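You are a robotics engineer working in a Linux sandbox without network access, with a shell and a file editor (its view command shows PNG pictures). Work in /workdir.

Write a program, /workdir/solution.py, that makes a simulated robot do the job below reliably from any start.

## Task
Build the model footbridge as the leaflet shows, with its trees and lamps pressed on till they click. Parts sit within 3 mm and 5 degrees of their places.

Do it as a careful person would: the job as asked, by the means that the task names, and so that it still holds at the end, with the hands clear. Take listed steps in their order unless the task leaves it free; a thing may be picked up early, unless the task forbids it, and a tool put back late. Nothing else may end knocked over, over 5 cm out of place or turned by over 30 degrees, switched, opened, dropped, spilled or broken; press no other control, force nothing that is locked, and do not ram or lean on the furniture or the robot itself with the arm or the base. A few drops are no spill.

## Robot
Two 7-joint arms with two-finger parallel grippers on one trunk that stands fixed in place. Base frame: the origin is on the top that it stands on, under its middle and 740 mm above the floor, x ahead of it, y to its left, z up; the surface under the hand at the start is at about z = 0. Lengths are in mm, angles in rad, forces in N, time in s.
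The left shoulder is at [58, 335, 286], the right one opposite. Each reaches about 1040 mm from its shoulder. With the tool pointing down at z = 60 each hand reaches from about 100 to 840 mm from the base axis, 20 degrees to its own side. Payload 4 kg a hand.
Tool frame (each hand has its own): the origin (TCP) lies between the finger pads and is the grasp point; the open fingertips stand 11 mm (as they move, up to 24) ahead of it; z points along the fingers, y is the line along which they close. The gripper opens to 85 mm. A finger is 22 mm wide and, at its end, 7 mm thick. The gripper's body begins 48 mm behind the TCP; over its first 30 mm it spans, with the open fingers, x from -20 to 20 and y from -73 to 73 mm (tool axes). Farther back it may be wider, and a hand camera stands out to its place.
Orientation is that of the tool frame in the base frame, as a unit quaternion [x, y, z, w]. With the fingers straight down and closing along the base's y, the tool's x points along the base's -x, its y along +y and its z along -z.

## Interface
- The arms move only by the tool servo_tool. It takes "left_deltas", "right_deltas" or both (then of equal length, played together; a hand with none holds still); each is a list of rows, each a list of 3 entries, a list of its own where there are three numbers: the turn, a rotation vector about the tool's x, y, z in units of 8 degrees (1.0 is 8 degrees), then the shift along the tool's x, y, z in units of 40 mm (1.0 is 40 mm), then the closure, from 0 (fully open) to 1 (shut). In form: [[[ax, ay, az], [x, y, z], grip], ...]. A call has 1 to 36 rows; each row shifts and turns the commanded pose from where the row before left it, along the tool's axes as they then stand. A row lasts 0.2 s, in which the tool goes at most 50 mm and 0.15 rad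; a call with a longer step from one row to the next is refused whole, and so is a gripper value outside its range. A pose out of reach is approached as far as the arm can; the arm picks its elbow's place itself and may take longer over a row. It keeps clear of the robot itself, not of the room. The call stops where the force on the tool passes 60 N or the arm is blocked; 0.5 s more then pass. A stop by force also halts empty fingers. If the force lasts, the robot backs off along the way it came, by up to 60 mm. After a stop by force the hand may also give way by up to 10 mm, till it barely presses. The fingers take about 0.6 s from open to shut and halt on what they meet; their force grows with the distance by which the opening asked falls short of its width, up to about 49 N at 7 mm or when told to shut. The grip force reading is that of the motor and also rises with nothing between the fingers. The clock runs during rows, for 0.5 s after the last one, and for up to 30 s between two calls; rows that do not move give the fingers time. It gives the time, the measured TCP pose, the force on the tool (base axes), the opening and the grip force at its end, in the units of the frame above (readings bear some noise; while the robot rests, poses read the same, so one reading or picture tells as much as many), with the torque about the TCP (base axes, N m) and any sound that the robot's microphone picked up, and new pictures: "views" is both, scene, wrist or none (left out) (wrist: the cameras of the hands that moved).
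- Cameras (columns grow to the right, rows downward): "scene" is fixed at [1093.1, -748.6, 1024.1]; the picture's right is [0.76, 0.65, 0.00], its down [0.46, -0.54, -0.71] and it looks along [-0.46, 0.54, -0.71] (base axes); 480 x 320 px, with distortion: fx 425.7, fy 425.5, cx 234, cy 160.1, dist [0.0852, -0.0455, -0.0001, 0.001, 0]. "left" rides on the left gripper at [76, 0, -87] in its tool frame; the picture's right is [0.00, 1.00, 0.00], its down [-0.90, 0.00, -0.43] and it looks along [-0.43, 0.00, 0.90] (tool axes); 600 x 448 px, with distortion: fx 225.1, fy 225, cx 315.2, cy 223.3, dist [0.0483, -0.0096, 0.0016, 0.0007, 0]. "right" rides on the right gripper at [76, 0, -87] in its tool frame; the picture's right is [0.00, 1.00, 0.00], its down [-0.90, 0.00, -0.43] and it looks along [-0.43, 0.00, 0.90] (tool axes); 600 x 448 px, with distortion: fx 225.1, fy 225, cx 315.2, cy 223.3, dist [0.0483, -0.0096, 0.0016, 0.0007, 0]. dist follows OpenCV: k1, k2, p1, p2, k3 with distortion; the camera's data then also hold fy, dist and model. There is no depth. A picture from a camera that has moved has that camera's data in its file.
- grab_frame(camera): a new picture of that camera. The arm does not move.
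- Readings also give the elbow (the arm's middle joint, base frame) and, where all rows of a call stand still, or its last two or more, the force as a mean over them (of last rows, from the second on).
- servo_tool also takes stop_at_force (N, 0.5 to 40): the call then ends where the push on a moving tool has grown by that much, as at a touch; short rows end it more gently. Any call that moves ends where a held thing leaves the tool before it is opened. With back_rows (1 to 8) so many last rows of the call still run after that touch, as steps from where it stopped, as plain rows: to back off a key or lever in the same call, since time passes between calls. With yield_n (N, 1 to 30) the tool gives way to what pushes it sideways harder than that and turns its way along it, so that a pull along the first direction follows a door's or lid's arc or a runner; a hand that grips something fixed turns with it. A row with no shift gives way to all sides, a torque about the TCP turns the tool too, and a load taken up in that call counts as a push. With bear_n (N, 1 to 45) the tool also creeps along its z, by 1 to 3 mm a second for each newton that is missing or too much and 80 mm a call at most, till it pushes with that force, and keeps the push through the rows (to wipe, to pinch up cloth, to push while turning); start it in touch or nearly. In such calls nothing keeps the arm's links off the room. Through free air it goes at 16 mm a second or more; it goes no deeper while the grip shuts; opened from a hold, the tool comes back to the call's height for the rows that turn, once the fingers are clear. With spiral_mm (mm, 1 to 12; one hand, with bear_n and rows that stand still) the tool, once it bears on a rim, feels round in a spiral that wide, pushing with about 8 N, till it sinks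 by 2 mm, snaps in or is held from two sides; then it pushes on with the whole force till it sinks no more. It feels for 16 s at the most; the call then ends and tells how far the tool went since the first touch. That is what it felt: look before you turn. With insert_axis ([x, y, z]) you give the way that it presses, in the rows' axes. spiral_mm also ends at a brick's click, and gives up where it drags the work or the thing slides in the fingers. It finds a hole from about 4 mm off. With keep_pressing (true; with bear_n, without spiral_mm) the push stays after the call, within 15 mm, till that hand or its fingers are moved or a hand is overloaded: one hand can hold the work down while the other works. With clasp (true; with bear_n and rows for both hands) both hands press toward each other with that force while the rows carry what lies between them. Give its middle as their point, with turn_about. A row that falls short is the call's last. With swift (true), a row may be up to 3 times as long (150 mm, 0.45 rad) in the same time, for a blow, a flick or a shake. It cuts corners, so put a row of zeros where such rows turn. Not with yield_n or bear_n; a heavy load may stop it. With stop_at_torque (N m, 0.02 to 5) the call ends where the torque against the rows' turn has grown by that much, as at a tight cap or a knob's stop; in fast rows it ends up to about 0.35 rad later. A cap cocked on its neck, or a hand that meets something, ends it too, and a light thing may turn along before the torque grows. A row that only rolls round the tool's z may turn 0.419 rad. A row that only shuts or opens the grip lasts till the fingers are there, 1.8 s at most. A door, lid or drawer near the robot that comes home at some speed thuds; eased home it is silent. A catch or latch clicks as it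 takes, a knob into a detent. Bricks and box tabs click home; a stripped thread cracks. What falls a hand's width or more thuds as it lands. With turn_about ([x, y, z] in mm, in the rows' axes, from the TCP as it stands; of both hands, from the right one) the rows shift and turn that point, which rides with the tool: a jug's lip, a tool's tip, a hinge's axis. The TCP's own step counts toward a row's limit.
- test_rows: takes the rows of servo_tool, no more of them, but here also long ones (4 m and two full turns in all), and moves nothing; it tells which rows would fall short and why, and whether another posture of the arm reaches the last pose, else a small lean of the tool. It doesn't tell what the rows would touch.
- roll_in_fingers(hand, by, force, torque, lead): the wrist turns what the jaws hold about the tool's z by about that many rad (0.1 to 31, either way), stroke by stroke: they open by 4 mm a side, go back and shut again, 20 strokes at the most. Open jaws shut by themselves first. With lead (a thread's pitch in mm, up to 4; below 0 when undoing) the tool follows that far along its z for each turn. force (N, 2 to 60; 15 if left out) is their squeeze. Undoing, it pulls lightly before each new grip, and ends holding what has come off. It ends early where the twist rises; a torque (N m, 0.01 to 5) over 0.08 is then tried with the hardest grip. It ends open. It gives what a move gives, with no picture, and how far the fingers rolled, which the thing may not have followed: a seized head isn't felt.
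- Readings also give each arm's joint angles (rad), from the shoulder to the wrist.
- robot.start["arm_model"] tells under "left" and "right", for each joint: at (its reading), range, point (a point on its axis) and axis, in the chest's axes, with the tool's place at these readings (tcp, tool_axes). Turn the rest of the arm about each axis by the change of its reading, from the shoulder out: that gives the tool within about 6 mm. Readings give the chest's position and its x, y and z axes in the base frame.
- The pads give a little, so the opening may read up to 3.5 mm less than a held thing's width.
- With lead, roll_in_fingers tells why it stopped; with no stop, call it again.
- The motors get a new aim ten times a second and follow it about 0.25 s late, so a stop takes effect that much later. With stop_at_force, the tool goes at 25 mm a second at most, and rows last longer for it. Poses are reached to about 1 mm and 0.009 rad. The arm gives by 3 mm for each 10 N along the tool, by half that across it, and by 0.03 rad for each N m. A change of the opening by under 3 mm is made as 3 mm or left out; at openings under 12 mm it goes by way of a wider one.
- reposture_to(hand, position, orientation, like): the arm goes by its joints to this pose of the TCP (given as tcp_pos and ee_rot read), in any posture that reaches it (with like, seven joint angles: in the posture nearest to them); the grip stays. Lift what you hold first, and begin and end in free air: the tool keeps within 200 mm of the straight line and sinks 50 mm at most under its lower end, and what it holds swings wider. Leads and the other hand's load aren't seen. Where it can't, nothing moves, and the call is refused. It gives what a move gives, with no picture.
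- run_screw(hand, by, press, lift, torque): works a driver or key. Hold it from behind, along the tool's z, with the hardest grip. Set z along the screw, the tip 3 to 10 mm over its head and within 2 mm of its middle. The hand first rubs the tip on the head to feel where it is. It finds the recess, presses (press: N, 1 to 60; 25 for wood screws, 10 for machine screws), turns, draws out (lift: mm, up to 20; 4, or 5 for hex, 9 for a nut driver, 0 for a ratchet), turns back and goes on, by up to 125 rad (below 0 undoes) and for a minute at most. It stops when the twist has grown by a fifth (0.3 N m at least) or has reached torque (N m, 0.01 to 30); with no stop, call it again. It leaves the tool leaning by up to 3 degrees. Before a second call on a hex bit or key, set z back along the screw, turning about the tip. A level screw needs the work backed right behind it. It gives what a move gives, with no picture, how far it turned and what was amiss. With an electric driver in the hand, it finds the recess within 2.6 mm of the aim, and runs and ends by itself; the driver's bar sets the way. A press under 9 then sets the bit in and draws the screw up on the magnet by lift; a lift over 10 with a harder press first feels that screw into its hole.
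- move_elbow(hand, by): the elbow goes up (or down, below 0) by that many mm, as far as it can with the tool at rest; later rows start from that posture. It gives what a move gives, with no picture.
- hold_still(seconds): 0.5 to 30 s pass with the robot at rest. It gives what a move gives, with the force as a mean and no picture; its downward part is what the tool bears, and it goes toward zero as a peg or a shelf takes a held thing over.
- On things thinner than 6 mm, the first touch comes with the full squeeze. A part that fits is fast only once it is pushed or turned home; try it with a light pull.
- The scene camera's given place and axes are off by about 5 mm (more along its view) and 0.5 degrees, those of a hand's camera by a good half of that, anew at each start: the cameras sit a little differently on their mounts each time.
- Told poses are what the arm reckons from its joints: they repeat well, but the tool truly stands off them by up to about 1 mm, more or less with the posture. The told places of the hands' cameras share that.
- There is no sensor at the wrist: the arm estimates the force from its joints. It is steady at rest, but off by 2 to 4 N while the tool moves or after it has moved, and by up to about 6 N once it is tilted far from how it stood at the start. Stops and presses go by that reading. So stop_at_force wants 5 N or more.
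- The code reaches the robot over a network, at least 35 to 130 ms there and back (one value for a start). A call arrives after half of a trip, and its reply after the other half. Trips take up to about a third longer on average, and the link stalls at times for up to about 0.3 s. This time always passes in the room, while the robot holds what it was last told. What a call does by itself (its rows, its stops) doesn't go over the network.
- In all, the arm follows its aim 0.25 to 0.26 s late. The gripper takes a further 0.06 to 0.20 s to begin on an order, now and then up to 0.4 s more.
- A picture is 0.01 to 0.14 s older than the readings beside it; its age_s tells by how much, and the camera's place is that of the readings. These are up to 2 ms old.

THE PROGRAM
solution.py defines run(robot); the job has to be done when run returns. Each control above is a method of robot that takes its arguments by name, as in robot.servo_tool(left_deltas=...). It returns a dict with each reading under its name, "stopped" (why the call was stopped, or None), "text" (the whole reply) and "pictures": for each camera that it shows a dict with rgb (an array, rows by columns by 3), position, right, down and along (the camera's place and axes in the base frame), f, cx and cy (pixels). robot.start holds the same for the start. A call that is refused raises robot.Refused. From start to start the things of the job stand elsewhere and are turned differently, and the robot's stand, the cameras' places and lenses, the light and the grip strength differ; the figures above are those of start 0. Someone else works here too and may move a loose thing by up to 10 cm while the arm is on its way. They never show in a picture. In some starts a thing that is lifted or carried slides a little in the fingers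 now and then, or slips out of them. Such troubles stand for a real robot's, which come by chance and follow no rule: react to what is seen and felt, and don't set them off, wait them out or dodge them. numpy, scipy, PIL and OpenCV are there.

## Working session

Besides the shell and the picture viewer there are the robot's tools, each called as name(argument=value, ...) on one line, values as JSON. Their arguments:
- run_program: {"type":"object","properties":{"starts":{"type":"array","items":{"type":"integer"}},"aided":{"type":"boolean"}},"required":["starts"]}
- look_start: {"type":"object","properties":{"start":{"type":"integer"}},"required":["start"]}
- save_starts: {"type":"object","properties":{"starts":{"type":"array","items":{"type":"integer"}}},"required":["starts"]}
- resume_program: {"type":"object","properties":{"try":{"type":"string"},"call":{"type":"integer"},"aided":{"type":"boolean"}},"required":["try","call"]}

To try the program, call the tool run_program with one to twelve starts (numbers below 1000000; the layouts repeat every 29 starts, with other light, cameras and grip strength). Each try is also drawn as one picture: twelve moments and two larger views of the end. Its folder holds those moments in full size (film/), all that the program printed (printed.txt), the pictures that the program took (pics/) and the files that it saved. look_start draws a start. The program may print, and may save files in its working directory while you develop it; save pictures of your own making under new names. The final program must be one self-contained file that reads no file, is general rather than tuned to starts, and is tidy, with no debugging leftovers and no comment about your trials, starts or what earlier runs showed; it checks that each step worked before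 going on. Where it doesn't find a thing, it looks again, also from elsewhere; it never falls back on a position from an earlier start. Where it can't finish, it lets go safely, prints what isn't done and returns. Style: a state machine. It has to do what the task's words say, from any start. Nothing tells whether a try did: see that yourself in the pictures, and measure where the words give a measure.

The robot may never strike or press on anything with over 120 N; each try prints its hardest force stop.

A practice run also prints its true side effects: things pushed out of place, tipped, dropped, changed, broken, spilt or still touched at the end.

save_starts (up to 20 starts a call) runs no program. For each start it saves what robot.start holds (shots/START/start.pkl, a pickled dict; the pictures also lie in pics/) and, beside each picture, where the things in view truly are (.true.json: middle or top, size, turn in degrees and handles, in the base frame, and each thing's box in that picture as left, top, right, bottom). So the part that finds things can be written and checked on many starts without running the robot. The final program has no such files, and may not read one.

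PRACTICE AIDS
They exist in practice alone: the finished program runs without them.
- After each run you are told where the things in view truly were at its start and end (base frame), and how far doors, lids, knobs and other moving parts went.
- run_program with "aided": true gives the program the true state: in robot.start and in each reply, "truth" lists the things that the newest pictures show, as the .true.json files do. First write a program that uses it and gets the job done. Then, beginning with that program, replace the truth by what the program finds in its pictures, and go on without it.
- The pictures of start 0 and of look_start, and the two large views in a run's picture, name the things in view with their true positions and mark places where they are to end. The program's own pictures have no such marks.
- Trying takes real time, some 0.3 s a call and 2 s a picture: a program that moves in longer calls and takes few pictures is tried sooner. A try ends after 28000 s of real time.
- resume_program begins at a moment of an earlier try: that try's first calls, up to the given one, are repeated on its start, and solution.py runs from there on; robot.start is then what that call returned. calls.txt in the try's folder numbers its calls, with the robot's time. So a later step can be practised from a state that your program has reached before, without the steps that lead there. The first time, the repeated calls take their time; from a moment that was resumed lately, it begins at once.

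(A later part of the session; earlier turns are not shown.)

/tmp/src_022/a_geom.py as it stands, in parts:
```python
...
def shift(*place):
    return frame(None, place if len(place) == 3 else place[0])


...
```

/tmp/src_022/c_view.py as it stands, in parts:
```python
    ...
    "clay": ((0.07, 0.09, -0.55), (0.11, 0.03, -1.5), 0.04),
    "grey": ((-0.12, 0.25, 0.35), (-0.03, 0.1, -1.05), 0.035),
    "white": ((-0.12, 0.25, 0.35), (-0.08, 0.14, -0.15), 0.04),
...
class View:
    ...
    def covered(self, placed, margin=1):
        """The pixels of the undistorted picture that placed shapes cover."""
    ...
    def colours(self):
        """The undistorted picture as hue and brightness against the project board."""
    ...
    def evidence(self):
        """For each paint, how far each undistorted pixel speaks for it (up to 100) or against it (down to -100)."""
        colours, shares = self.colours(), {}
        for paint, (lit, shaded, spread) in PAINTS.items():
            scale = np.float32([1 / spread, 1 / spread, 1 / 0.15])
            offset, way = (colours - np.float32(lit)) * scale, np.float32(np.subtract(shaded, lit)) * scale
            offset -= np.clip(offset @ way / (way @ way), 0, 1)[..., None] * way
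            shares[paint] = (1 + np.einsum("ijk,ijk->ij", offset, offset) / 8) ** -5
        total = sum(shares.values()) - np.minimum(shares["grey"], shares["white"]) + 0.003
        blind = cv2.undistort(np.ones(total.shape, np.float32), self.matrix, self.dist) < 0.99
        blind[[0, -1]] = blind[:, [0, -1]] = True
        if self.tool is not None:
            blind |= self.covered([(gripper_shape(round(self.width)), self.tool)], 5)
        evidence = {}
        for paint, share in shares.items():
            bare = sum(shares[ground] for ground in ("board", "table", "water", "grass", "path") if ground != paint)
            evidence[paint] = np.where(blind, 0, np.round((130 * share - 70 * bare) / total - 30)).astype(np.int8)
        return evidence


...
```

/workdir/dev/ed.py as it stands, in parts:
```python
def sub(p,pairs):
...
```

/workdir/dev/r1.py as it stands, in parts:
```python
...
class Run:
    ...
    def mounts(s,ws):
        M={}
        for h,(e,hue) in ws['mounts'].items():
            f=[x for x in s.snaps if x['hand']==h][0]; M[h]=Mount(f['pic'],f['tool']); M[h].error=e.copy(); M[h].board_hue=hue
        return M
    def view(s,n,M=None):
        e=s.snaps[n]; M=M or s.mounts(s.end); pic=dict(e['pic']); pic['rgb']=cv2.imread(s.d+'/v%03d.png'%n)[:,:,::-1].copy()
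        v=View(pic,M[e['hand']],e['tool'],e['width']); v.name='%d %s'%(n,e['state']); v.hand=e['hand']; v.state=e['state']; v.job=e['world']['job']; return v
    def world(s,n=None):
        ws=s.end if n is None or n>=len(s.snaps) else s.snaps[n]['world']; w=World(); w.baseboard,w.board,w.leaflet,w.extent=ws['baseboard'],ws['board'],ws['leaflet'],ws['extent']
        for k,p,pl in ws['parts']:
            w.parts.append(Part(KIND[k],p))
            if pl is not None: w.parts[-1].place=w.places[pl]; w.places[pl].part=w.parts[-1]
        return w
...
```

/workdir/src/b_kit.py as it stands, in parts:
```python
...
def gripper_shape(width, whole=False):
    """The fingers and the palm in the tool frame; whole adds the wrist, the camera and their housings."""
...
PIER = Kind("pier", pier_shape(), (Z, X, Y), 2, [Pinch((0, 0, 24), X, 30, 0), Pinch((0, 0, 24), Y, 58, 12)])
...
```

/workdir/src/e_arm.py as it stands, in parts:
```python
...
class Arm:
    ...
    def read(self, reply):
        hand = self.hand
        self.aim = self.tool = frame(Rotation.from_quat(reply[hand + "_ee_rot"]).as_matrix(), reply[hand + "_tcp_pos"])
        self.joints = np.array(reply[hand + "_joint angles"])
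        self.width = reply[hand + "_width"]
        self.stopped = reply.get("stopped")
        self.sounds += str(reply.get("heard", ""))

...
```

```bash
cd /workdir && cat > /tmp/t2.py <<'E'
exec(open('/workdir/dev/r1.py').read())
def stats(name,ns,kind,pose_of):
    r=Run(name); M=r.mounts(r.end)
    for n in ns:
        v=r.view(n,M); c=v.colours(); pose=pose_of(r,n)
        m=v.covered([(kind.shape,pose)],0)&~v.covered([(gripper_shape(round(v.width)),v.tool)],5); m=cv2.erode(np.uint8(m),np.ones((5,5)))>0
        if m.sum()>50: print(name,n,np.percentile(c[m],[15,50,85],axis=0).T.round(2).tolist(),'ev',v.evidence['grey'][m].mean().round(),v.evidence['clay'][m].mean().round())
stats('025_start88',range(22,26),PIER,lambda r,n:r.world(n).baseboard@shift(105,0,0))
for name in sorted(glob.glob('/workdir/runs/02[245]_*')):
    r=Run(name); M=r.mounts(r.end); C=[]; E=[]
    for n,s in enumerate(r.snaps[:45]):
        j=s['world']['job']
        if s['state']=='check' and j['kind']=='pier' and j['place'] is not None:
            v=r.view(n,M); c=v.colours(); w=r.world(n); pose=w.baseboard@w.places[j['place']].pose
            m=v.covered([(PIER.shape,pose)],0)&~v.covered([(gripper_shape(round(v.width)),v.tool)],5); m=cv2.erode(np.uint8(m),np.ones((5,5)))>0
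            C.append(c[m]); E.append(v.evidence['grey'][m])
    if C: print(name[-12:],np.median(np.vstack(C),0).round(2),'ev',np.concatenate(E).mean().round())
E
python /tmp/t2.py 2>&1 | cut -c1-170
```

```text
025_start88 22 [[-0.11, -0.09, -0.08], [0.16, 0.21, 0.22], [-0.87, -0.78, -0.7]] ev 1.0 -34.0
025_start88 23 [[-0.1, -0.09, -0.08], [0.13, 0.19, 0.21], [-0.99, -0.85, -0.8]] ev -0.0 -33.0
025_start88 24 [[-0.1, -0.09, -0.08], [0.13, 0.2, 0.21], [-0.9, -0.84, -0.66]] ev 6.0 -33.0
025_start88 25 [[-0.12, -0.1, -0.08], [0.18, 0.2, 0.22], [-0.86, -0.77, -0.68]] ev -3.0 -37.0
022_start100 [-0.09  0.2  -0.89] ev -17.0
022_start101 [-0.09  0.2  -0.81] ev -6.0
022_start102 [-0.09  0.2  -0.76] ev 3.0
022_start103 [-0.09  0.21 -0.83] ev -10.0
022_start104 [-0.09  0.2  -0.82] ev -8.0
022_start105 [-0.09  0.2  -0.87] ev -10.0
022_start106 [-0.08  0.2  -0.89] ev -8.0
022_start107 [-0.1   0.2  -0.79] ev -3.0
022_start109 [-0.1   0.2  -0.87] ev -17.0
022_start110 [-0.09  0.21 -0.82] ev -13.0
022_start111 [-0.1   0.2  -0.84] ev -8.0
024_start100 [-0.09  0.2  -0.88] ev -16.0
024_start101 [-0.09  0.21 -0.8 ] ev -6.0
024_start102 [-0.1   0.2  -0.76] ev 2.0
024_start103 [-0.09  0.2  -0.8 ] ev -8.0
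024_start104 [-0.09  0.2  -0.82] ev -8.0
024_start106 [-0.08  0.2  -0.89] ev -5.0
/025_start87 [-0.09  0.2  -0.84] ev -4.0
/025_start89 [-0.09  0.2  -0.91] ev -10.0
/025_start90 [-0.1   0.2  -0.84] ev -14.0
/025_start91 [-0.1   0.21 -0.79] ev -7.0
/025_start92 [-0.09  0.2  -0.83] ev -3.0
/025_start98 [-0.1   0.2  -0.81] ev -7.0
```

```bash
cd /workdir && python - <<'E'
exec(open('/workdir/dev/ed.py').read())
sub('src/c_view.py',[('"grey": ((-0.12, 0.25, 0.35), (-0.03, 0.1, -1.05), 0.035)','"grey": ((-0.12, 0.25, 0.35), (-0.06, 0.15, -1.05), 0.038)'),
('''        total = sum(shares.values()) - np.minimum(shares["grey"], shares["white"]) + 0.003
''','''        total = sum(shares.values()) - sum(np.minimum(shares["grey"], shares[alike]) for alike in ("white", "black")) + 0.003
''')])
E
python /tmp/t2.py 2>&1 | awk '{printf "%s ", $NF} NR<=4{printf "(%s) ", $(NF-1)}'; echo; python dev/s7.py 025_start88 pier 22-25 | cut -c1-150 | grep -v "m0.0" | tail -4;  python dev/s7.py 025_start91 deck 41-44 | cut -c1-150 | tail -4; python dev/s7.py 025_start98 deck 45-48 | cut -c1-150 | tail -4
export OMP_NUM_THREADS=1 OPENBLAS_NUM_THREADS=1; (python dev/s6.py f 025_start{87,88,89,90,91,92,98} > /tmp/s6a.txt 2>&1 & python dev/s6.py f 022_start1{00,03,05,07,09,10,11} > /tmp/s6b.txt 2>&1; wait); cat /tmp/s6a.txt /tmp/s6b.txt | grep "pier\|lamp\|MISS\|Error" | cut -c1-130
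```

```text
-33.0 (74.0) -32.0 (73.0) -33.0 (69.0) -36.0 (64.0) 43.0 63.0 75.0 54.0 63.0 55.0 64.0 70.0 43.0 59.0 60.0 47.0 68.0 75.0 63.0 66.0 66.0 69.0 44.0 50.0 63.0 65.0 67.0 
 guess [405. -16.  52.] [-0.  0.  1.] -> [405. -16.  52.] [-0.  0.  1.] s0.58 c0.67 m10.4 True overlaps [] 18
 guess [405. -16.  56.] [-0.  0.  1.] -> [405. -16.  52.] [-0.  0.  1.] s0.58 c0.67 m10.4 True overlaps [] 18
 guess [405. -16.  61.] [-0.  0.  1.] -> [405. -16.  52.] [-0.  0.  1.] s0.58 c0.67 m10.4 True overlaps [] 18
found [404.6  -15.51  28.  ] e[  0.    -0.   -89.69]
 guess [429. -28.  72.] [ 0. -0.  1.] -> [428. -28.  72.] [ 0. -0.  1.] s0.69 c0.95 m40.8 True overlaps [] 18
 guess [429. -28.  76.] [ 0. -0.  1.] -> [428. -28.  72.] [ 0. -0.  1.] s0.69 c0.95 m40.7 True overlaps [] 18
 guess [429. -28.  81.] [ 0. -0.  1.] -> [429. -29.  82.] [-0.01 -0.    1.  ] s0.29 c0.68 m6.9 False overlaps [] 18
found [428.47 -28.08  64.24] e[ 0.03 -0.05 93.78]
 guess [371. -10.  71.] [-0.  0.  1.] -> [371. -11.  71.] [-0. -0.  1.] s0.68 c0.95 m37.6 True overlaps [] 18
 guess [371. -10.  75.] [-0.  0.  1.] -> [371. -11.  71.] [-0. -0.  1.] s0.68 c0.95 m37.8 True overlaps [] 18
 guess [371. -10.  80.] [-0.  0.  1.] -> [370.  -9.  75.] [-0.04  0.    1.  ] s0.40 c0.91 m15.4 True overlaps [] 18
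found [371.09 -11.15  63.53] e[ -0.06  -0.04 134.87]
   pier [506. 213.  36.] t0 s0.64 c0.71 [520. 298.  36.] t0 s0.68 c0.76
   lamp [626. 160.  54.] t0 s0.79 c0.59 [625. 105.  54.] t0 s0.79 c0.60 60s
   pier [464. 151.  36.] t0 s0.63 c0.69 [496. 242.  36.] t0 s0.67 c0.67
   lamp [575. 109.  54.] t0 s0.75 c0.42 [575.  54.  54.] t0 s0.74 c0.55 61s
   pier MISS MISS
   cross beam [ 481. -317.   17.] t0 s0.72 c0.65 MISS MISS
   lamp [625. 160.  54.] t0 s0.79 c0.41 [625. 105.  54.] t0 s0.78 c0.53 137s
   pier [493. 209.  36.] t0 s0.67 c0.69 [482. 286.  36.] t0 s0.68 c0.68
   lamp [626. 160.  54.] t0 s0.76 c0.44 [625. 105.  54.] t0 s0.73 c0.47 56s
   pier [525. 195.  36.] t0 s0.69 c0.64 [562. 279.  36.] t0 s0.70 c0.67
   lamp [625. 160.  54.] t0 s0.78 c0.65 [625. 105.  54.] t0 s0.76 c0.60 52s
   pier [519. 197.  36.] t0 s0.69 c0.71 [550. 259.  36.] t0 s0.72 c0.71
   lamp [619. 160.  54.] t0 s0.77 c0.50 [618. 105.  54.] t0 s0.70 c0.38 57s
   pier [233. 227.  36.] t0 s0.64 c0.75 [157. 296.  37.] t2 s0.61 c0.72
   lamp [328. 272.  54.] t0 s0.71 c0.59 [367. 234.  54.] t0 s0.74 c0.64 47s
   pier [542. 263.  36.] t0 s0.60 c0.76 [496. 184.  36.] t0 s0.62 c0.67
   lamp [628. 106.  54.] t0 s0.73 c0.56 [628. 161.  54.] t0 s0.73 c0.48 61s
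   pier [548. 187.  36.] t0 s0.68 c0.67 [483. 290.  36.] t0 s0.66 c0.70
   lamp [626. 161.  54.] t0 s0.66 c0.44 [626. 106.  54.] t0 s0.69 c0.54 65s
   pier [525. 196.  36.] t0 s0.67 c0.71 [564. 266.  36.] t0 s0.68 c0.67
   stair [332. 328.  33.] t12 s0.49 c0.92 MISS
   lamp [625. 160.  54.] t0 s0.75 c0.50 [625. 105.  54.] t0 s0.75 c0.41 139s
   pier [572. 194.  36.] t0 s0.69 c0.72 [497. 194.  36.] t0 s0.64 c0.68
   lamp [625. 160.  54.] t0 s0.79 c0.44 [625. 105.  54.] t0 s0.74 c0.46 58s
   pier [514. 180.  36.] t0 s0.72 c0.71 [576. 294.  36.] t0 s0.69 c0.68
   lamp [625. 160.  54.] t0 s0.84 c0.53 [625. 104.  54.] t0 s0.77 c0.64 56s
   pier [557. 186.  36.] t0 s0.67 c0.67 [545. 285.  36.] t0 s0.63 c0.72
   lamp [625. 160.  54.] t0 s0.81 c0.62 [625. 105.  54.] t0 s0.75 c0.51 87s
   pier [510. 210.  36.] t0 s0.62 c0.67 [549. 135.  36.] t0 s0.59 c0.61
   lamp [625.  55.  54.] t0 s0.72 c0.45 [625. 111.  54.] t0 s0.74 c0.30 67s
```

```bash
cd /workdir && grep -h "^02" /tmp/s6a.txt /tmp/s6b.txt | cut -c1-150; grep -A7 025_start89 /tmp/s6a.txt | tail -7 | cut -c1-150;  sed -n 1,200p runs/025_start89/log.txt | grep "^[A-Z]\|calibrate\|part \|cpu" | head -40 | cut -c1-120
```

```text
025_start87 | [525. -70.] 90 c0.59 e0.66 | [335. -63.] -1 c0.47 e0.52 [-591.  588. -200.  458.]
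025_start88 | [ 475. -120.] 90 c0.58 e0.66 | [270. -39.] 1 c0.54 e0.50 [-588.  588. -199.  447.]
025_start89 | [525. -70.] 90 c0.26 e0.60 | [323.  17.] 1 c0.27 e0.45 [-410.  590. -199.  477.]
025_start90 | [525. -70.] 90 c0.53 e0.66 | [291. -38.] -9 c0.49 e0.58 [-589.  589. -200.  446.]
025_start91 | [525. -70.] 90 c0.41 e0.62 | [300. -48.] 1 c0.51 e0.50 [-589.  591. -197.  498.]
025_start92 | [516. -68.] 89 c0.58 e0.68 | [293. -41.] -6 c0.49 e0.57 [-589.  585. -212.  450.]
025_start98 | [420.  39.] 135 c0.47 e0.60 | [ 277. -148.] 51 c0.46 e0.57 [-590.  585. -200.  542.]
022_start100 | [528. -68.] 90 c0.57 e0.68 | [326. -47.] 0 c0.55 e0.50 [-591.  588. -199.  454.]
022_start103 | [526. -70.] 90 c0.52 e0.58 | [322. -40.] 5 c0.53 e0.47 [-590.  590. -199.  450.]
022_start105 | [525. -70.] 90 c0.56 e0.61 | [310. -68.] 2 c0.50 e0.50 [-589.  588. -199.  465.]
022_start107 | [525. -70.] 90 c0.57 e0.64 | [314. -54.] -3 c0.49 e0.46 [-590.  590. -200.  449.]
022_start109 | [525. -70.] 90 c0.56 e0.71 | [305. -35.] 2 c0.53 e0.62 [-590.  589. -200.  443.]
022_start110 | [525. -70.] 90 c0.61 e0.65 | [300.  11.] 7 c0.51 e0.58 [-588.  591. -200.  466.]
022_start111 | [ 525. -120.] 90 c0.51 e0.68 | [314. -15.] -1 c0.51 e0.54 [-590.  590. -199.  456.]
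   pier MISS MISS
   deck [ 580. -142.   19.] t0 s0.64 c0.80
   stair [452. 267.  38.] t0 s0.58 c0.96 [681. 288.  38.] t0 s0.67 c0.89
   truss [ 505. -380.   55.] t0 s0.60 c0.98 [ 505. -435.   55.] t0 s0.62 c0.98
   cross beam [ 481. -317.   17.] t0 s0.72 c0.65 MISS MISS
   tree [371. 182.  27.] t90 s0.74 c0.78 [377. 327.  27.] t90 s0.69 c0.77
   lamp [625. 160.  54.] t0 s0.79 c0.41 [625. 105.  54.] t0 s0.78 c0.53 137s
LOCATE
SURVEY
  calibrate True 9 [-1.04 -1.19  1.73] r[0.04 0.11 0.18] [455.2 -69.7  28. ] e[-0.  0. 90.]
  calibrate True 9 [ -0.18   0.5  -10.22] r[ 0.21 -0.09  0.12] [455.  -70.2  28. ] e[-0.  0. 90.]
  part deck [ 580.7 -142.    18.7] [ 0.1 -0.4 93.8] 0.64 c0.83
  part truss [ 505.4 -379.9   54.7] [   0.   -0. -180.] 0.60 c0.98
  part truss [ 505.3 -435.1   54.7] [-0.  -0.   0.1] 0.62 c0.98
  part stair [452.1 267.1  37.5] [  0.    0.  -10.7] 0.58 c0.96
  part stair [681.1 287.8  37.5] [   0.     0.  -102.9] 0.67 c0.89
  part tree [371.4 182.3  27.2] [ 90.  -87.4  13.6] 0.74 c0.78
  part tree [376.7 326.5  27.2] [ 90.  -88.5  -9.4] 0.69 c0.76
  part cross beam [ 481.3 -317.    16.5] [ -0.   -0.  -75.4] 0.72 c0.75
  part lamp [625.1 159.8  54. ] [  -0.     0.  -104.9] 0.80 c0.36
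  part lamp [625.1 104.8  54. ] [  -0.     0.  -134.5] 0.78 c0.47
  cpu 116 s
RESURVEY
  part deck [ 580.7 -142.    18.7] [ 0.1 -0.4 93.8] 0.64 c0.83
  part truss [ 505.4 -379.9   54.7] [   0.   -0. -180.] 0.60 c0.98
  part truss [ 505.3 -435.1   54.7] [-0.  -0.   0.1] 0.62 c0.98
  part stair [452.1 267.1  37.5] [  0.    0.  -10.7] 0.58 c0.96
  part stair [681.1 287.8  37.5] [   0.     0.  -102.9] 0.67 c0.89
  part tree [371.4 182.3  27.2] [ 90.  -87.4  13.6] 0.74 c0.78
  part tree [376.7 326.5  27.2] [ 90.  -88.5  -9.4] 0.69 c0.76
  part cross beam [ 481.3 -317.    16.5] [ -0.   -0.  -75.4] 0.72 c0.75
  part lamp [625.1 159.8  54. ] [  -0.     0.  -104.9] 0.80 c0.36
  part lamp [625.1 104.8  54. ] [  -0.     0.  -134.5] 0.78 c0.47
  part pier [563.2 282.8  36.1] [   0.     0.  -124.2] 0.67 c0.71
  part pier [510.2 200.7  36.1] [ 0.  -0.  49.9] 0.68 c0.65
  part cross beam [ 672.7 -193.    16.5] [-0.  -0.  15.8] 0.62 c0.62
  part cross beam [ 669.7 -358.2   16.5] [-0.  -0.  26.1] 0.61 c0.68
  cpu 15 s
STEADY
CHOOSE
  plan pier [510. 201.  36.] left place 0 cost 10 width 30 open 48/38 lean 0/0 cam 140/0 tcp in part [ 0.    0.   36.74]
  cpu 3 s
APPROACH
GRASP
CARRY
ALIGN
SEAT
```

```bash
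cd /workdir; ls; ls dev; cat dev/build.sh; wc -l src/*.py
```

```text
dev
pics
runs
shots
solution.py
src
start0
summ.py
summ2.py
ba.py
build.sh
c1.py
c2.py
c3.py
c4.py
c5.py
e1.py
e2.py
e3.py
e4.py
ed.py
ev.sh
h1.py
h2.py
h3.py
hooks.py
k1.py
l1.py
l2.py
l3.py
l4.py
l5.py
l6.py
lg.sh
lib0.py
m1.py
m2.py
m3.py
m4.py
m5.py
meas.py
mont.py
mount0.pkl
only_trees.py
p1.py
p2.py
p3.py
p4.py
p5.py
p6.py
r1.py
r2.py
r3.py
r4.py
r5.py
r6.py
s1.py
s10.py
s2.py
s3.py
s4.py
s5.py
s6.py
s7.py
s8.py
s9.py
src_old
st.py
t1.py
top.py
v1.py
v2.py
x11.py
x_drag.py
x_drop.py
x_look.py
#!/bin/bash
# build.sh [extra dev files]: concatenates the sources into solution.py
cd /workdir; if [ $# = 0 ]; then cat src/*.py | grep -v '#DEV' > solution.py; else cat src/*.py "$@" > solution.py; fi
python3 -c "import ast;ast.parse(open('/workdir/solution.py').read())" && wc -l solution.py
   286 src/a_geom.py
   252 src/b_kit.py
   341 src/c_view.py
   472 src/d_find.py
   192 src/e_arm.py
   365 src/f_plan.py
   453 src/g_job.py
  2361 total
```

```bash
cd /workdir; cat src/a_geom.py src/b_kit.py
```

```text
import copy
import heapq
import itertools
from enum import Enum, auto
from functools import cached_property, lru_cache

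import cv2
import numpy as np
from scipy.spatial import ConvexHull, cKDTree
from scipy.spatial.transform import Rotation

X, Y, Z = np.eye(3)


# ---------------------------------------------------------------- rigid motions (4 x 4, mm)

def frame(rotation=None, place=(0, 0, 0)):
    pose = np.eye(4)
    if rotation is not None:
        pose[:3, :3] = rotation
    pose[:3, 3] = place
    return pose


def shift(*place):
    return frame(None, place if len(place) == 3 else place[0])


def turn(axis, degrees):
    return frame(Rotation.from_rotvec(np.radians(degrees) * np.asarray(axis, float)).as_matrix())


def twist(vector):
    """The motion made of a rotation vector and a shift."""
    return frame(cv2.Rodrigues(np.array(vector[:3], float))[0], vector[3:])


def rotvec(rotation):
    return Rotation.from_matrix(rotation[:3, :3]).as_rotvec()


def inverse(pose):
    return frame(pose[:3, :3].T, -pose[:3, :3].T @ pose[:3, 3])


def carry(pose, points):
    return np.asarray(points, float) @ pose[:3, :3].T + pose[:3, 3]


def unit(vector):
    vector = np.asarray(vector, float)
    return vector / np.maximum(np.linalg.norm(vector, axis=-1, keepdims=True), 1e-9)


def angle_between(a, b):
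    return float(np.degrees(np.arccos(np.clip(unit(a) @ unit(b), -1, 1))))


def heading(vector):
    return float(np.degrees(np.arctan2(vector[1], vector[0])))


def apart(a, b):
    """Distance (mm) and angle (degrees) between two poses."""
    cosine = (np.sum(a[:3, :3] * b[:3, :3]) - 1) / 2
    return float(np.linalg.norm(a[:3, 3] - b[:3, 3])), float(np.degrees(np.arccos(np.clip(cosine, -1, 1))))


def aligning(a, b):
    """The smallest turn that takes direction a to direction b."""
    axis = np.cross(unit(a), unit(b))
    if np.linalg.norm(axis) < 1e-6:
        axis = np.cross(a, X if abs(unit(a)[0]) < 0.9 else Y)
    return turn(unit(axis), angle_between(a, b))


def blend(a, b, share):
    """The pose that lies a share of the way from a to b."""
    step = inverse(a) @ b
    return a @ twist(share * np.concatenate([rotvec(step), step[:3, 3]]))


# ---------------------------------------------------------------- shapes

class Piece:
    """A convex body of one paint."""

    def __init__(self, corners, paint=None):
        corners = np.asarray(corners, float)
        hull = ConvexHull(corners)
        planes = np.unique(np.round(hull.equations, 5), axis=0)
        self.corners = corners[hull.vertices]
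        self.normals, self.offsets = planes[:, :3], planes[:, 3]
        self.facets = np.hstack([corners[hull.simplices].reshape(-1, 9), hull.equations[:, :3]])
        self.middle = (corners.min(0) + corners.max(0)) / 2
        self.radius = np.linalg.norm(corners - self.middle, axis=1).max()
        self.paint = paint

    def distance(self, points):
        """Distance to the farthest face plane: below zero inside."""
        return (points @ self.normals.T + self.offsets).max(1)

    def hides(self, points, eye, grown):
        """Whether the piece, grown by a margin, lies between each point and the eye."""
        start = points @ self.normals.T + self.offsets - grown
        rate = self.normals @ eye + self.offsets - grown - start
        rate[np.abs(rate) < 1e-9] = 1e-9
        crossing = -start / rate
        enter = np.where(rate < 0, crossing, 0).max(1)
        leave = np.where(rate > 0, crossing, 1).min(1)
        return enter < leave


class Shape:
    """A union of convex pieces, with samples of the edges and faces that show in a picture."""

    def __init__(self, paint=None, step=2.0):
        self.paint, self.step = paint, step
        self.pieces, self.creases, self.lines, self.rings, self.bends = [], [], [], [], []

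    def painted(self, paint):
        """Sets the paint of the pieces that are added from here on."""
        self.paint = paint
        return self

    def samples(self, a, b):
        count = max(1, int(round(np.linalg.norm(b - a) / self.step)))
        points = a + np.outer((np.arange(count) + 0.5) / count, b - a)
        return np.hstack([points, np.tile(unit(b - a), (count, 1))])

    def solid(self, corners):
        self.pieces.append(Piece(corners, self.paint))
        return self

    def prism(self, outline, y0, y1, edges=True):
        """A convex outline in x and z, drawn out along y."""
        near = np.array([[x, y0, z] for x, z in outline], float)
        far = near + (y1 - y0) * Y
        for i in range(len(near) if edges else 0):
            self.creases += [self.samples(near[i - 1], near[i]), self.samples(far[i - 1], far[i]),
                             self.samples(near[i], far[i])]
        return self.solid(np.vstack([near, far]))

    def box(self, x0, x1, y0, y1, z0, z1, edges=True):
        return self.prism([(x0, z0), (x1, z0), (x1, z1), (x0, z1)], y0, y1, edges)

    def bar(self, a, b, breadth, thickness):
        """A strut between two points in x and z."""
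        a, b = np.array(a, float), np.array(b, float)
        side = unit([a[1] - b[1], b[0] - a[0]]) * breadth / 2
        return self.prism([a - side, b - side, b + side, a + side], -thickness / 2, thickness / 2)

    def lathe(self, profile, x=0.0, y=0.0, rims=(), sides=12):
        """A convex body of revolution about an upright axis; the profile lists (radius, z)."""
        slopes = [unit([z1 - z0, r0 - r1]) for (r0, z0), (r1, z1) in zip(profile, profile[1:])]
        for (r0, z0), (r1, z1), slope in zip(profile, profile[1:], slopes):
            count = max(1, int(round(np.hypot(r1 - r0, z1 - z0) / min(self.step, 1.5))))
            for t in (np.arange(count) + 0.5) / count:
                self.rings.append([x, y, z0 + t * (z1 - z0), r0 + t * (r1 - r0), *slope])
        for i, (radius, z) in enumerate(profile):
            if i in rims:
                self.circle(x, y, z, radius)
            elif 0 < i < len(slopes):
                rim = self.circle(x, y, z, radius).lines.pop()
                self.bends += list(np.hstack([rim] + [np.cross(rim[:, 3:], Z) * out + up * Z for out, up in slopes[i - 1:i + 1]]))
        angles = np.arange(sides) * 2 * np.pi / sides
        return self.solid([[x + r * np.cos(a), y + r * np.sin(a), z] for r, z in profile for a in angles])

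    def peg(self, x, y, z, radius, height):
        return self.lathe([(radius, z), (radius, z + height - 2), (radius - 1, z + height)], x, y, (2,), 6)

    def circle(self, x, y, z, radius):
        count = max(12, int(2 * np.pi * radius / min(self.step, 1.2)))
        angles = np.arange(count) * 2 * np.pi / count
        cos, sin, zero = np.cos(angles), np.sin(angles), np.zeros(count)
        self.lines.append(np.stack([x + radius * cos, y + radius * sin, z + zero, -sin, cos, zero], 1))
        return self

    def line(self, corners):
        corners = np.array(corners, float)
        self.lines += [self.samples(a, b) for a, b in zip(corners, corners[1:])]
        return self

    def rectangle(self, x0, x1, y0, y1, z):
        return self.line([(x0, y0, z), (x1, y0, z), (x1, y1, z), (x0, y1, z), (x0, y0, z)])

    def finish(self):
        """Drops the seams between pieces and gathers the samples."""
        self.corners = np.vstack([piece.corners for piece in self.pieces])
        self.normals = np.vstack([piece.normals for piece in self.pieces])
        self.offsets = np.concatenate([piece.offsets for piece in self.pieces])
        self.first_corners = np.cumsum([0] + [len(piece.corners) for piece in self.pieces[:-1]])
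        self.first_planes = np.cumsum([0] + [len(piece.offsets) for piece in self.pieces[:-1]])
        self.middle = (self.corners.min(0) + self.corners.max(0)) / 2
        self.radius = np.linalg.norm(self.corners - self.middle, axis=1).max()
        edges = list(self.lines)
        if self.creases:
            creases = np.vstack(self.creases)
            points, along = creases[:, :3], creases[:, 3:]
            first = unit(np.cross(along, [0.31, 0.57, 0.76]))
            second = np.cross(along, first)
            filled = sum(self.distance(points + 0.1 * (np.cos(a) * first + np.sin(a) * second)) < 0
                         for a in np.arange(16) * np.pi / 8 + 0.05)
            edges.append(creases[(filled < 7) | ((filled > 9) & (filled < 14))])
        edges = np.vstack(edges) if edges else np.zeros((0, 6))
        self.edges = edges[self.distance(edges[:, :3]) > -0.1]
        self.rings, self.bends = np.reshape(self.rings, (-1, 6)), np.reshape(self.bends, (-1, 12))
        return self

    @cached_property
    def skin(self):
        """Evenly spread points of the painted surface, with their normals and paints."""
        painted = [piece for piece in self.pieces if piece.paint]
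        facets = np.vstack([piece.facets for piece in painted])
        paints = np.concatenate([[piece.paint] * len(piece.facets) for piece in painted])
        a, b, c, normals = np.split(facets, 4, 1)
        areas = np.linalg.norm(np.cross(b - a, c - a), axis=1)
        random = np.random.default_rng(0)
        chosen = random.choice(len(areas), 8000, p=areas / areas.sum())
        low, high = np.sort(random.random((2, len(chosen), 1)), 0)
        points = a[chosen] * low + b[chosen] * (high - low) + c[chosen] * (1 - high)
        outside = self.distance(points + 0.2 * normals[chosen]) > 0.1
        points, chosen = points[outside], chosen[outside]
        marks = np.hstack([points, 0.15 * self.radius * normals[chosen]])
        kept, nearest = [], np.full(len(points), np.inf)
        for _ in range(160):
            kept.append(nearest.argmax())
            nearest = np.minimum(nearest, np.linalg.norm(marks - marks[kept[-1]], axis=1))
        cells = cKDTree(marks[kept]).query(marks)[1]
        middles = [np.mean(marks[cells == i], 0) for i in range(len(kept))]
        kept = cKDTree(marks).query(middles)[1]
        shares = np.bincount(cells) / len(cells)
        return points[kept], normals[chosen[kept]] * shares[:, None], paints[chosen[kept]]

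    def distance(self, points):
        return np.maximum.reduceat(points @ self.normals.T + self.offsets, self.first_planes, 1).min(1)

    def parted_from(self, other, pose):
        """For each pair of pieces, how far a face of this shape parts them; pose is the other's in this frame."""
        heights = self.normals @ carry(pose, other.corners).T + self.offsets[:, None]
        return np.maximum.reduceat(np.minimum.reduceat(heights, other.first_corners, 1), self.first_planes, 0)

    def hides(self, points, eye, grown):
        hidden = np.zeros(len(points), bool)
        rays = unit(points - eye)
        for piece in self.pieces:
            to_piece = piece.middle - eye
            near = ~hidden & (to_piece @ to_piece - (rays @ to_piece) ** 2 < (piece.radius + 2 * abs(grown)) ** 2)
            if near.any():
                hidden[near] = piece.hides(points[near], eye, grown)
        return hidden

    def outline(self, eye):
        """Points and directions of the edges and round flanks that are seen from the eye."""
        below, above = (np.sum(self.bends[:, i:i + 3] * (eye - self.bends[:, :3]), 1) for i in (6, 9))
        found = [self.edges, self.bends[below * above < 0, :6]]
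        if len(self.rings):
            x, y, z, radius, outward, upward = self.rings.T
            cosine = (radius * outward - upward * (eye[2] - z)) / (outward * np.hypot(eye[0] - x, eye[1] - y) + 1e-9)
            for sign in (-1, 1):
                angle = np.arctan2(eye[1] - y, eye[0] - x) + sign * np.arccos(np.clip(cosine, -1, 1))
                cos, sin = np.cos(angle), np.sin(angle)
                points = np.stack([x + radius * cos, y + radius * sin, z], 1)
                normals = np.stack([outward * cos, outward * sin, upward], 1)
                found.append(np.hstack([points, unit(np.cross(normals, points - eye))])[np.abs(cosine) < 0.98])
        found = np.vstack(found)
        found = found[~self.hides(found[:, :3], eye, -0.06)]
        return found[:, :3], found[:, 3:]


def gap(shape, pose, others, most=30.0):
    """A lower bound on the distance from a placed shape to other placed shapes, up to a limit."""
    middle, back = carry(pose, shape.middle), inverse(pose)
    for other, other_pose in others:
        if np.linalg.norm(carry(other_pose, other.middle) - middle) < shape.radius + other.radius + most:
            between = back @ other_pose
            parted = shape.parted_from(other, between)
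            if parted.min() < most:
                most = min(most, np.maximum(parted, other.parted_from(shape, inverse(between)).T).min())
    return most


def overlap(shape, pose, others):
    """How deep the surface of a placed shape reaches into other placed shapes."""
    points = carry(pose, np.vstack([shape.skin[0], shape.corners]))
    return max([-other.distance(carry(inverse(other_pose), points)).min() for other, other_pose in others] + [0])


# ---------------------------------------------------------------- the hand

def fingertip(width):
    """How far the fingertips stand ahead of the TCP at an opening."""
    return -33 + np.sqrt(57.5 ** 2 - (width / 2 - 5.7) ** 2)


@lru_cache(maxsize=None)
def gripper_shape(width, whole=False):
    """The fingers and the palm in the tool frame; whole adds the wrist, the camera and their housings."""
    shape = Shape()
    half, tip = width / 2, fingertip(width)
    knuckle = 68 - 0.11 * (85 - width), -87 + 0.39 * (85 - width)
    links = [(11, [(half, tip), (half + 7.5, tip), (half + 7.5, tip - 38), (half, tip - 38)]),
             (8, [(half + 7.7, tip - 5), (half + 13, tip - 20), (half + 15, tip - 48), (half + 2, tip - 48)]),
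             (19.5, [(half + 2, tip - 39), (half + 13, tip - 39), (half + 15, tip - 46), (half + 1, tip - 46),
                     (6, -78), (20, -84)]),
             (14, [(half + 8, tip - 42), (half + 31, tip - 46), (half + 33, tip - 54), (half + 8, tip - 54)]),
             (14, [(half + 19, tip - 48), (half + 32, tip - 48), knuckle, (knuckle[0], knuckle[1] - 8), (25, -90)])]
    for (reach, outline), sign in itertools.product(links, (-1, 1)):
        shape.solid([[x, sign * y, z] for x in (-reach, reach) for y, z in outline])
    shape.lathe([(38, -92), (38, -78), (30, -58)])
    if whole:
        shape.lathe([(50, -360), (50, -140), (42, -92)])
        for x0, x1, wide, z0, z1 in ((40, 98, 18, -130, -76), (30, 78, 48, -170, -130), (-54, -30, 20, -126, -84)):
            shape.box(x0, x1, -wide, wide, z0, z1, edges=False)
    return shape.finish()


# ---------------------------------------------------------------- the kit

TABLE_TOP, BOARD_TOP, GROUND, DECK_TOP = 0.0, 12.0, 28.0, 79.0
SLOT_SIDE, SLOT_DEPTH, TRUSS_PEG = 22.3, 11.0, 70.0
LEAFLET_RIDGE = (-130, -210, 278), (-130, 210, 278)


def table_shape():
    return Shape().box(-1500, 1500, -1500, 1500, -50, 0, edges=False).finish()


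def robot_shape():
    """The robot's post and the pedestals of its arms."""
    shape = Shape().lathe([(45, 0), (45, 600)], sides=8)
    for side in (-1, 1):
        shape.lathe([(48, 0), (48, 340)], 60, 330 * side, sides=8)
    return shape.finish()


def with_racks(shape):
    """Adds the two racks of the project board, in which the trusses stand."""
    for x in (-365, -310):
        shape.box(x - 9, x + 9, -42, 82, 0, 9, edges=False)
    return shape


def board_shape():
    shape = Shape(None, 6.0).box(-400, 400, -160, 160, -12, 0, edges=False).rectangle(-400, 400, -160, 160, 0)
    for x in (175, 230, 290, 360):
        shape.lathe([(4, 0), (4, 10)], x, -100, sides=6)
    return with_racks(shape).finish()


def board_look():
    """The board is known by its rim against the table."""
    shape = Shape()
    for side, (paint, reach, z) in itertools.product((-1, 1), (("board", -30, 0), ("table", 30, -12))):
        shape.painted(paint).box(-400, 400, side * 160, side * (160 + reach), z - 0.1, z, edges=False)
        shape.box(side * 400, side * (400 + 2 * reach), -160, 160, z - 0.1, z, edges=False)
    return shape.finish()


def leaflet_shape():
    """The leaflet on its stand; its origin is the middle of its lower edge, and it faces along x."""
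    shape = Shape(None, 6.0).prism([(-195, 0), (0, 0), (-130, 278), (-145, 278)], -220, 220, edges=False)
    return shape.line([LEAFLET_RIDGE[0], (0, -210, 0), (0, 210, 0), LEAFLET_RIDGE[1]]).finish()


def leaflet_look():
    """The leaflet is known by its lower part against the table."""
    shape, low = Shape("grey"), [(0, 0), (-0.1, 0), (-28, 60)]
    shape.prism(low, -210, 210, edges=False).painted("table").box(0, 25, -210, 210, 0, 0.1, edges=False)
    return shape.prism(low, -270, -210, edges=False).prism(low, 210, 270, edges=False).finish()


def baseboard_shape():
    """The baseboard with its pegs and its print; its top is at z = 0."""
    shape = Shape(None, 3.0).box(-200, 200, -70, 70, -14, 0, edges=False).rectangle(-200, 200, -70, 70, 0)
    shape.painted("water").box(-54, 54, -70, 70, -1, 0, edges=False)
    across = np.linspace(-66, 66, 45)
    for end, period, phase in ((-1, 20, 0.64), (1, 20.5, 4.92)):
        for bank in (55.9, 69):
            shape.line([(end * bank + 7.2 * np.sin(y / period + phase), y, 0) for y in across])
        shape.line([(end * x, y, 0) for x, y in ((200, -20), (120, -20), (120, 20), (200, 20))]).painted("grass")
        for x0, x1, y0, y1 in ((70, 120, -70, 70), (120, 200, -70, -20), (120, 200, 20, 70)):
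            shape.box(end * x0, end * x1, y0, y1, -1, 0, edges=False)
        shape.painted(None)
        for x, y, radius, height in ((105, -17, 3, 10), (105, 17, 3, 10), (137, 0, 3, 8), (165, 0, 3, 8),
                                     (160, 53, 4, 10), (170, -53, 3, 10)):
            shape.peg(end * x, y, 0, radius, height)
    return shape.finish()


def pier_shape():
    shape = Shape("grey", 1.5).box(-15, 15, -29, 29, 0, 36).circle(0, 17, 0, 3.6).circle(0, -17, 0, 3.6)
    return shape.painted(None).peg(0, 0, 36, 3, 12.3).finish()


def deck_shape():
    shape = Shape("wood").box(-125, 125, -29, 29, 0, 15)
    for side in (-1, 1):
        shape.circle(105 * side, 0, 15, 3.6).circle(105 * side, 0, 0, 3.6)
        shape.rectangle(-119.6, 119.6, 18.15 * side, 26.6 * side, 15)
    return shape.finish()


def stair_shape():
    shape = Shape("wood", 1.5)
    for i in range(6):
        shape.box(10 * i - 30, 30, -17, 17, 8.5 * i, 8.5 * i + 8.5)
    return shape.circle(20, 0, 0, 3.5).circle(-8, 0, 0, 3.5).finish()


def truss_shape():
    shape = Shape("red").box(-118, 118, -3, 3, 2, 17).box(-83, 83, -3, 3, 67, 76)
    shape.box(-116.5, 116.5, -1.5, 1.5, 0, 2, edges=False)
    for x in (-78, -39, 0, 39, 78):
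        shape.bar((x, 16), (x, 68), 4, 4)
    for end in (-1, 1):
        shape.bar((115.5 * end, 13), (81 * end, 70), 6, 5.4)
        for x in (0, 39):
            shape.bar(((x - 1) * end, 14), ((x + 40) * end, 70), 3, 3)
    shape.painted(None)
    for x in (-TRUSS_PEG, 0, TRUSS_PEG):
        shape.peg(x, 0, 76, 2, 9.3)
    return shape.finish()


def beam_shape():
    shape = Shape("white", 1.0).box(-7, 7, -29, 29, 0, 9)
    for y, z in itertools.product((-SLOT_SIDE, SLOT_SIDE), (0, 9)):
        shape.circle(0, y, z, 2.6)
    return shape.finish()


def tree_shape():
    shape = Shape("clay", 1.0).lathe([(11, 0), (11, 11), (4.1, 16)], rims=(0, 1)).lathe([(4, 16), (4, 27.5)], sides=6)
    crown = [(5, 27.3), (12.3, 33), (14.7, 41), (15.2, 51), (15.1, 62), (13, 72), (9.4, 81), (3, 90)]
    return shape.painted("leaf").lathe(crown).finish()


def lamp_shape():
    shape = Shape("black", 1.0).lathe([(9, 0), (9, 15.8), (3, 22)], rims=(0, 1))
    shape.lathe([(2.6, 22), (2.6, 64.3)], sides=6).lathe([(8, 78), (2, 84)], rims=(0,))
    return shape.painted("glass").lathe([(5, 64.3), (7.4, 78)]).finish()


class Pinch:
    """Where a part may be pinched: a point, the line of closing, the width there, and a cost.

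    From pointing down the part's z, the tool may be turned about that line by any of the angles; only at the
    seating ones can the part go into its place.
    """

    def __init__(self, point, axis, width, cost, seating=(-15, 0, 15), angles=range(-180, 180, 15)):
        self.point, self.axis, self.width, self.cost = np.array(point, float), axis, width, cost
        self.seating, self.angles = seating, angles


def low_pinches(z, axis, width, thickness, cost, seating, angles):
    """Pinches that stand up a thin part that lies on its side: a corner of the leaning fingers ends just over the floor."""
    pinches = []
    for degrees in (sign * angle for angle in angles for sign in (-1, 1)):
        along = -turn(axis, degrees)[:3, 2]
        depth = thickness / 2 - 1.45 - 11 * abs(along[2]) - 3 * np.linalg.norm(along[:2])
        pinches.append(Pinch(z * Z + depth * unit(along * [1, 1, 0]), axis, width, cost, seating, (degrees,)))
    return pinches


class Kind:
    """A sort of thing; rests lists the directions in its own frame that may point up, the proper one first."""

    def __init__(self, name, shape, rests=(Z,), symmetry=2, pinches=(), look=None):
        self.name, self.shape, self.pinches, self.look = name, shape, pinches, look or shape
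        self.rests = [aligning(np.array(up, float), Z) for up in rests]
        self.is_round = symmetry > 2
        self.twins = [turn(Z, 360 * i / symmetry) for i in range(symmetry)]

    def mismatch(self, a, b):
        """Distance and angle between two poses that show the same as soon as they differ by a symmetry."""
        distance = np.linalg.norm(carry(a, self.shape.middle) - carry(b, self.shape.middle))
        if self.is_round:
            return distance, angle_between(a[:3, 2], b[:3, 2])
        return distance, min(apart(a @ twin, b)[1] for twin in self.twins)

    def lowest(self, pose):
        return carry(pose, self.shape.corners)[:, 2].min()


TABLE = table_shape()
ROBOT = robot_shape()
COLUMN = Shape().lathe([(60, -400), (60, 15)], sides=8).finish()
FITTINGS = with_racks(Shape().box(-386, -274, -156, -138, 0, 0.1, edges=False)).finish()
BOARD = Kind("project board", board_shape(), look=board_look())
LEAFLET = Kind("leaflet", leaflet_shape(), symmetry=1, look=leaflet_look())
BASEBOARD = Kind("baseboard", baseboard_shape())
PIER = Kind("pier", pier_shape(), (Z, X, Y), 2, [Pinch((0, 0, 24), X, 30, 0), Pinch((0, 0, 24), Y, 58, 12)])
DECK = Kind("deck", deck_shape(), (Z, Y, -Z), 2, [Pinch((0, 0, 8.5), Y, 58, 0)])
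STAIR = Kind("stair", stair_shape(), (Z, Y, -Y, -X, (0.65, 0, -0.76)), 1,
             [Pinch((x, 0, z), Y, 34, cost) for x, z, cost in ((14, 24, 0), (19, 28, 6), (6, 18, 10))]
             + [Pinch((5 * i, 0, 8.5 * i + 14.3), X, 60 - 10 * i, 50 + abs(i - 2), ()) for i in range(5)])
TRUSS = Kind("truss", truss_shape(), (Z, Y), 2,
             [Pinch((0, 0, 66), Y, 6, 0), *low_pinches(52, X, 4, 6, 40, (-45, -30, 30, 45), (30, 45, 90, 135))])
BEAM = Kind("cross beam", beam_shape(), (Z, X), 2, [Pinch((0, 0, 5), Y, 58, 0), Pinch((0, 0, 5), X, 14, 6)]
            + [Pinch((x, 0, z), Y, 58, cost, range(-45, 60, 15)) for x, z, cost in ((6, 5, 15), (-6, 5, 15), (0, 8, 25))])
TREE = Kind("tree", tree_shape(), (Z, X, (1, 0, 0.09)), 24,
            [Pinch((0, 0, 55), Y, 30, 0), Pinch((0, 0, 7), Y, 22, 70, ())])
LAMP = Kind("lamp", lamp_shape(), (Z, X), 24, [Pinch((0, 0, 76), Y, 16, 0), Pinch((0, 0, 14), Y, 18, 50, ()),
            *low_pinches(72, Y, 16, 18, 30, (), (45, 60)), *low_pinches(12.5, Y, 18, 18, 20, (), (45, 60))])


class Place:
    """Where a part belongs, in the baseboard's frame, and how deep it sinks onto its pegs or into its slot.

    holds lists two points at which other parts carry it, each with the place of that part; play is how far it may
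    stand off them, along the bridge and across it.
    """

    def __init__(self, kind, pose, depth, holds=(), play=(0.2, 0.2)):
        self.kind, self.pose, self.depth, self.holds, self.play = kind, pose, depth, holds, np.array([*play, 0])
        self.part = None
        self.needs_click, self.has_clicked = kind in (TREE, LAMP), False

    @property
    def is_done(self):
        return self.part is not None and self.has_clicked == self.needs_click


def leaflet_steps():
    """The places of each step of the leaflet, in its order."""
    ends = (1, -1)
    piers = [Place(PIER, shift(105 * end, 0, 0), 10) for end in ends]
    deck = Place(DECK, shift(0, 0, 36), 12, [(pier, carry(pier.pose, (0, 0, 46))) for pier in piers], (0.4, 0.4))
    stairs = [Place(STAIR, shift(157 * end, 0, 0) @ turn(Z, 90 + 90 * end), 8) for end in ends]
    trusses = [Place(TRUSS, shift(0, SLOT_SIDE * side, 51 - SLOT_DEPTH), SLOT_DEPTH,
                     [(deck, (100 * end, SLOT_SIDE * side, 51)) for end in ends], (0.8, 0.2)) for side in ends]
    beams = [Place(BEAM, shift(x, 0, 127 - SLOT_DEPTH), 10,
                   [(truss, carry(truss.pose, (x, 0, 83))) for truss in trusses]) for x in (0, TRUSS_PEG, -TRUSS_PEG)]
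    trees = [Place(TREE, shift(160 * end, 53, 0), 10) for end in ends]
    lamps = [Place(LAMP, shift(170 * end, -53, 0), 10) for end in ends]
    return [piers, [deck], stairs, trusses, beams, trees, lamps]
```

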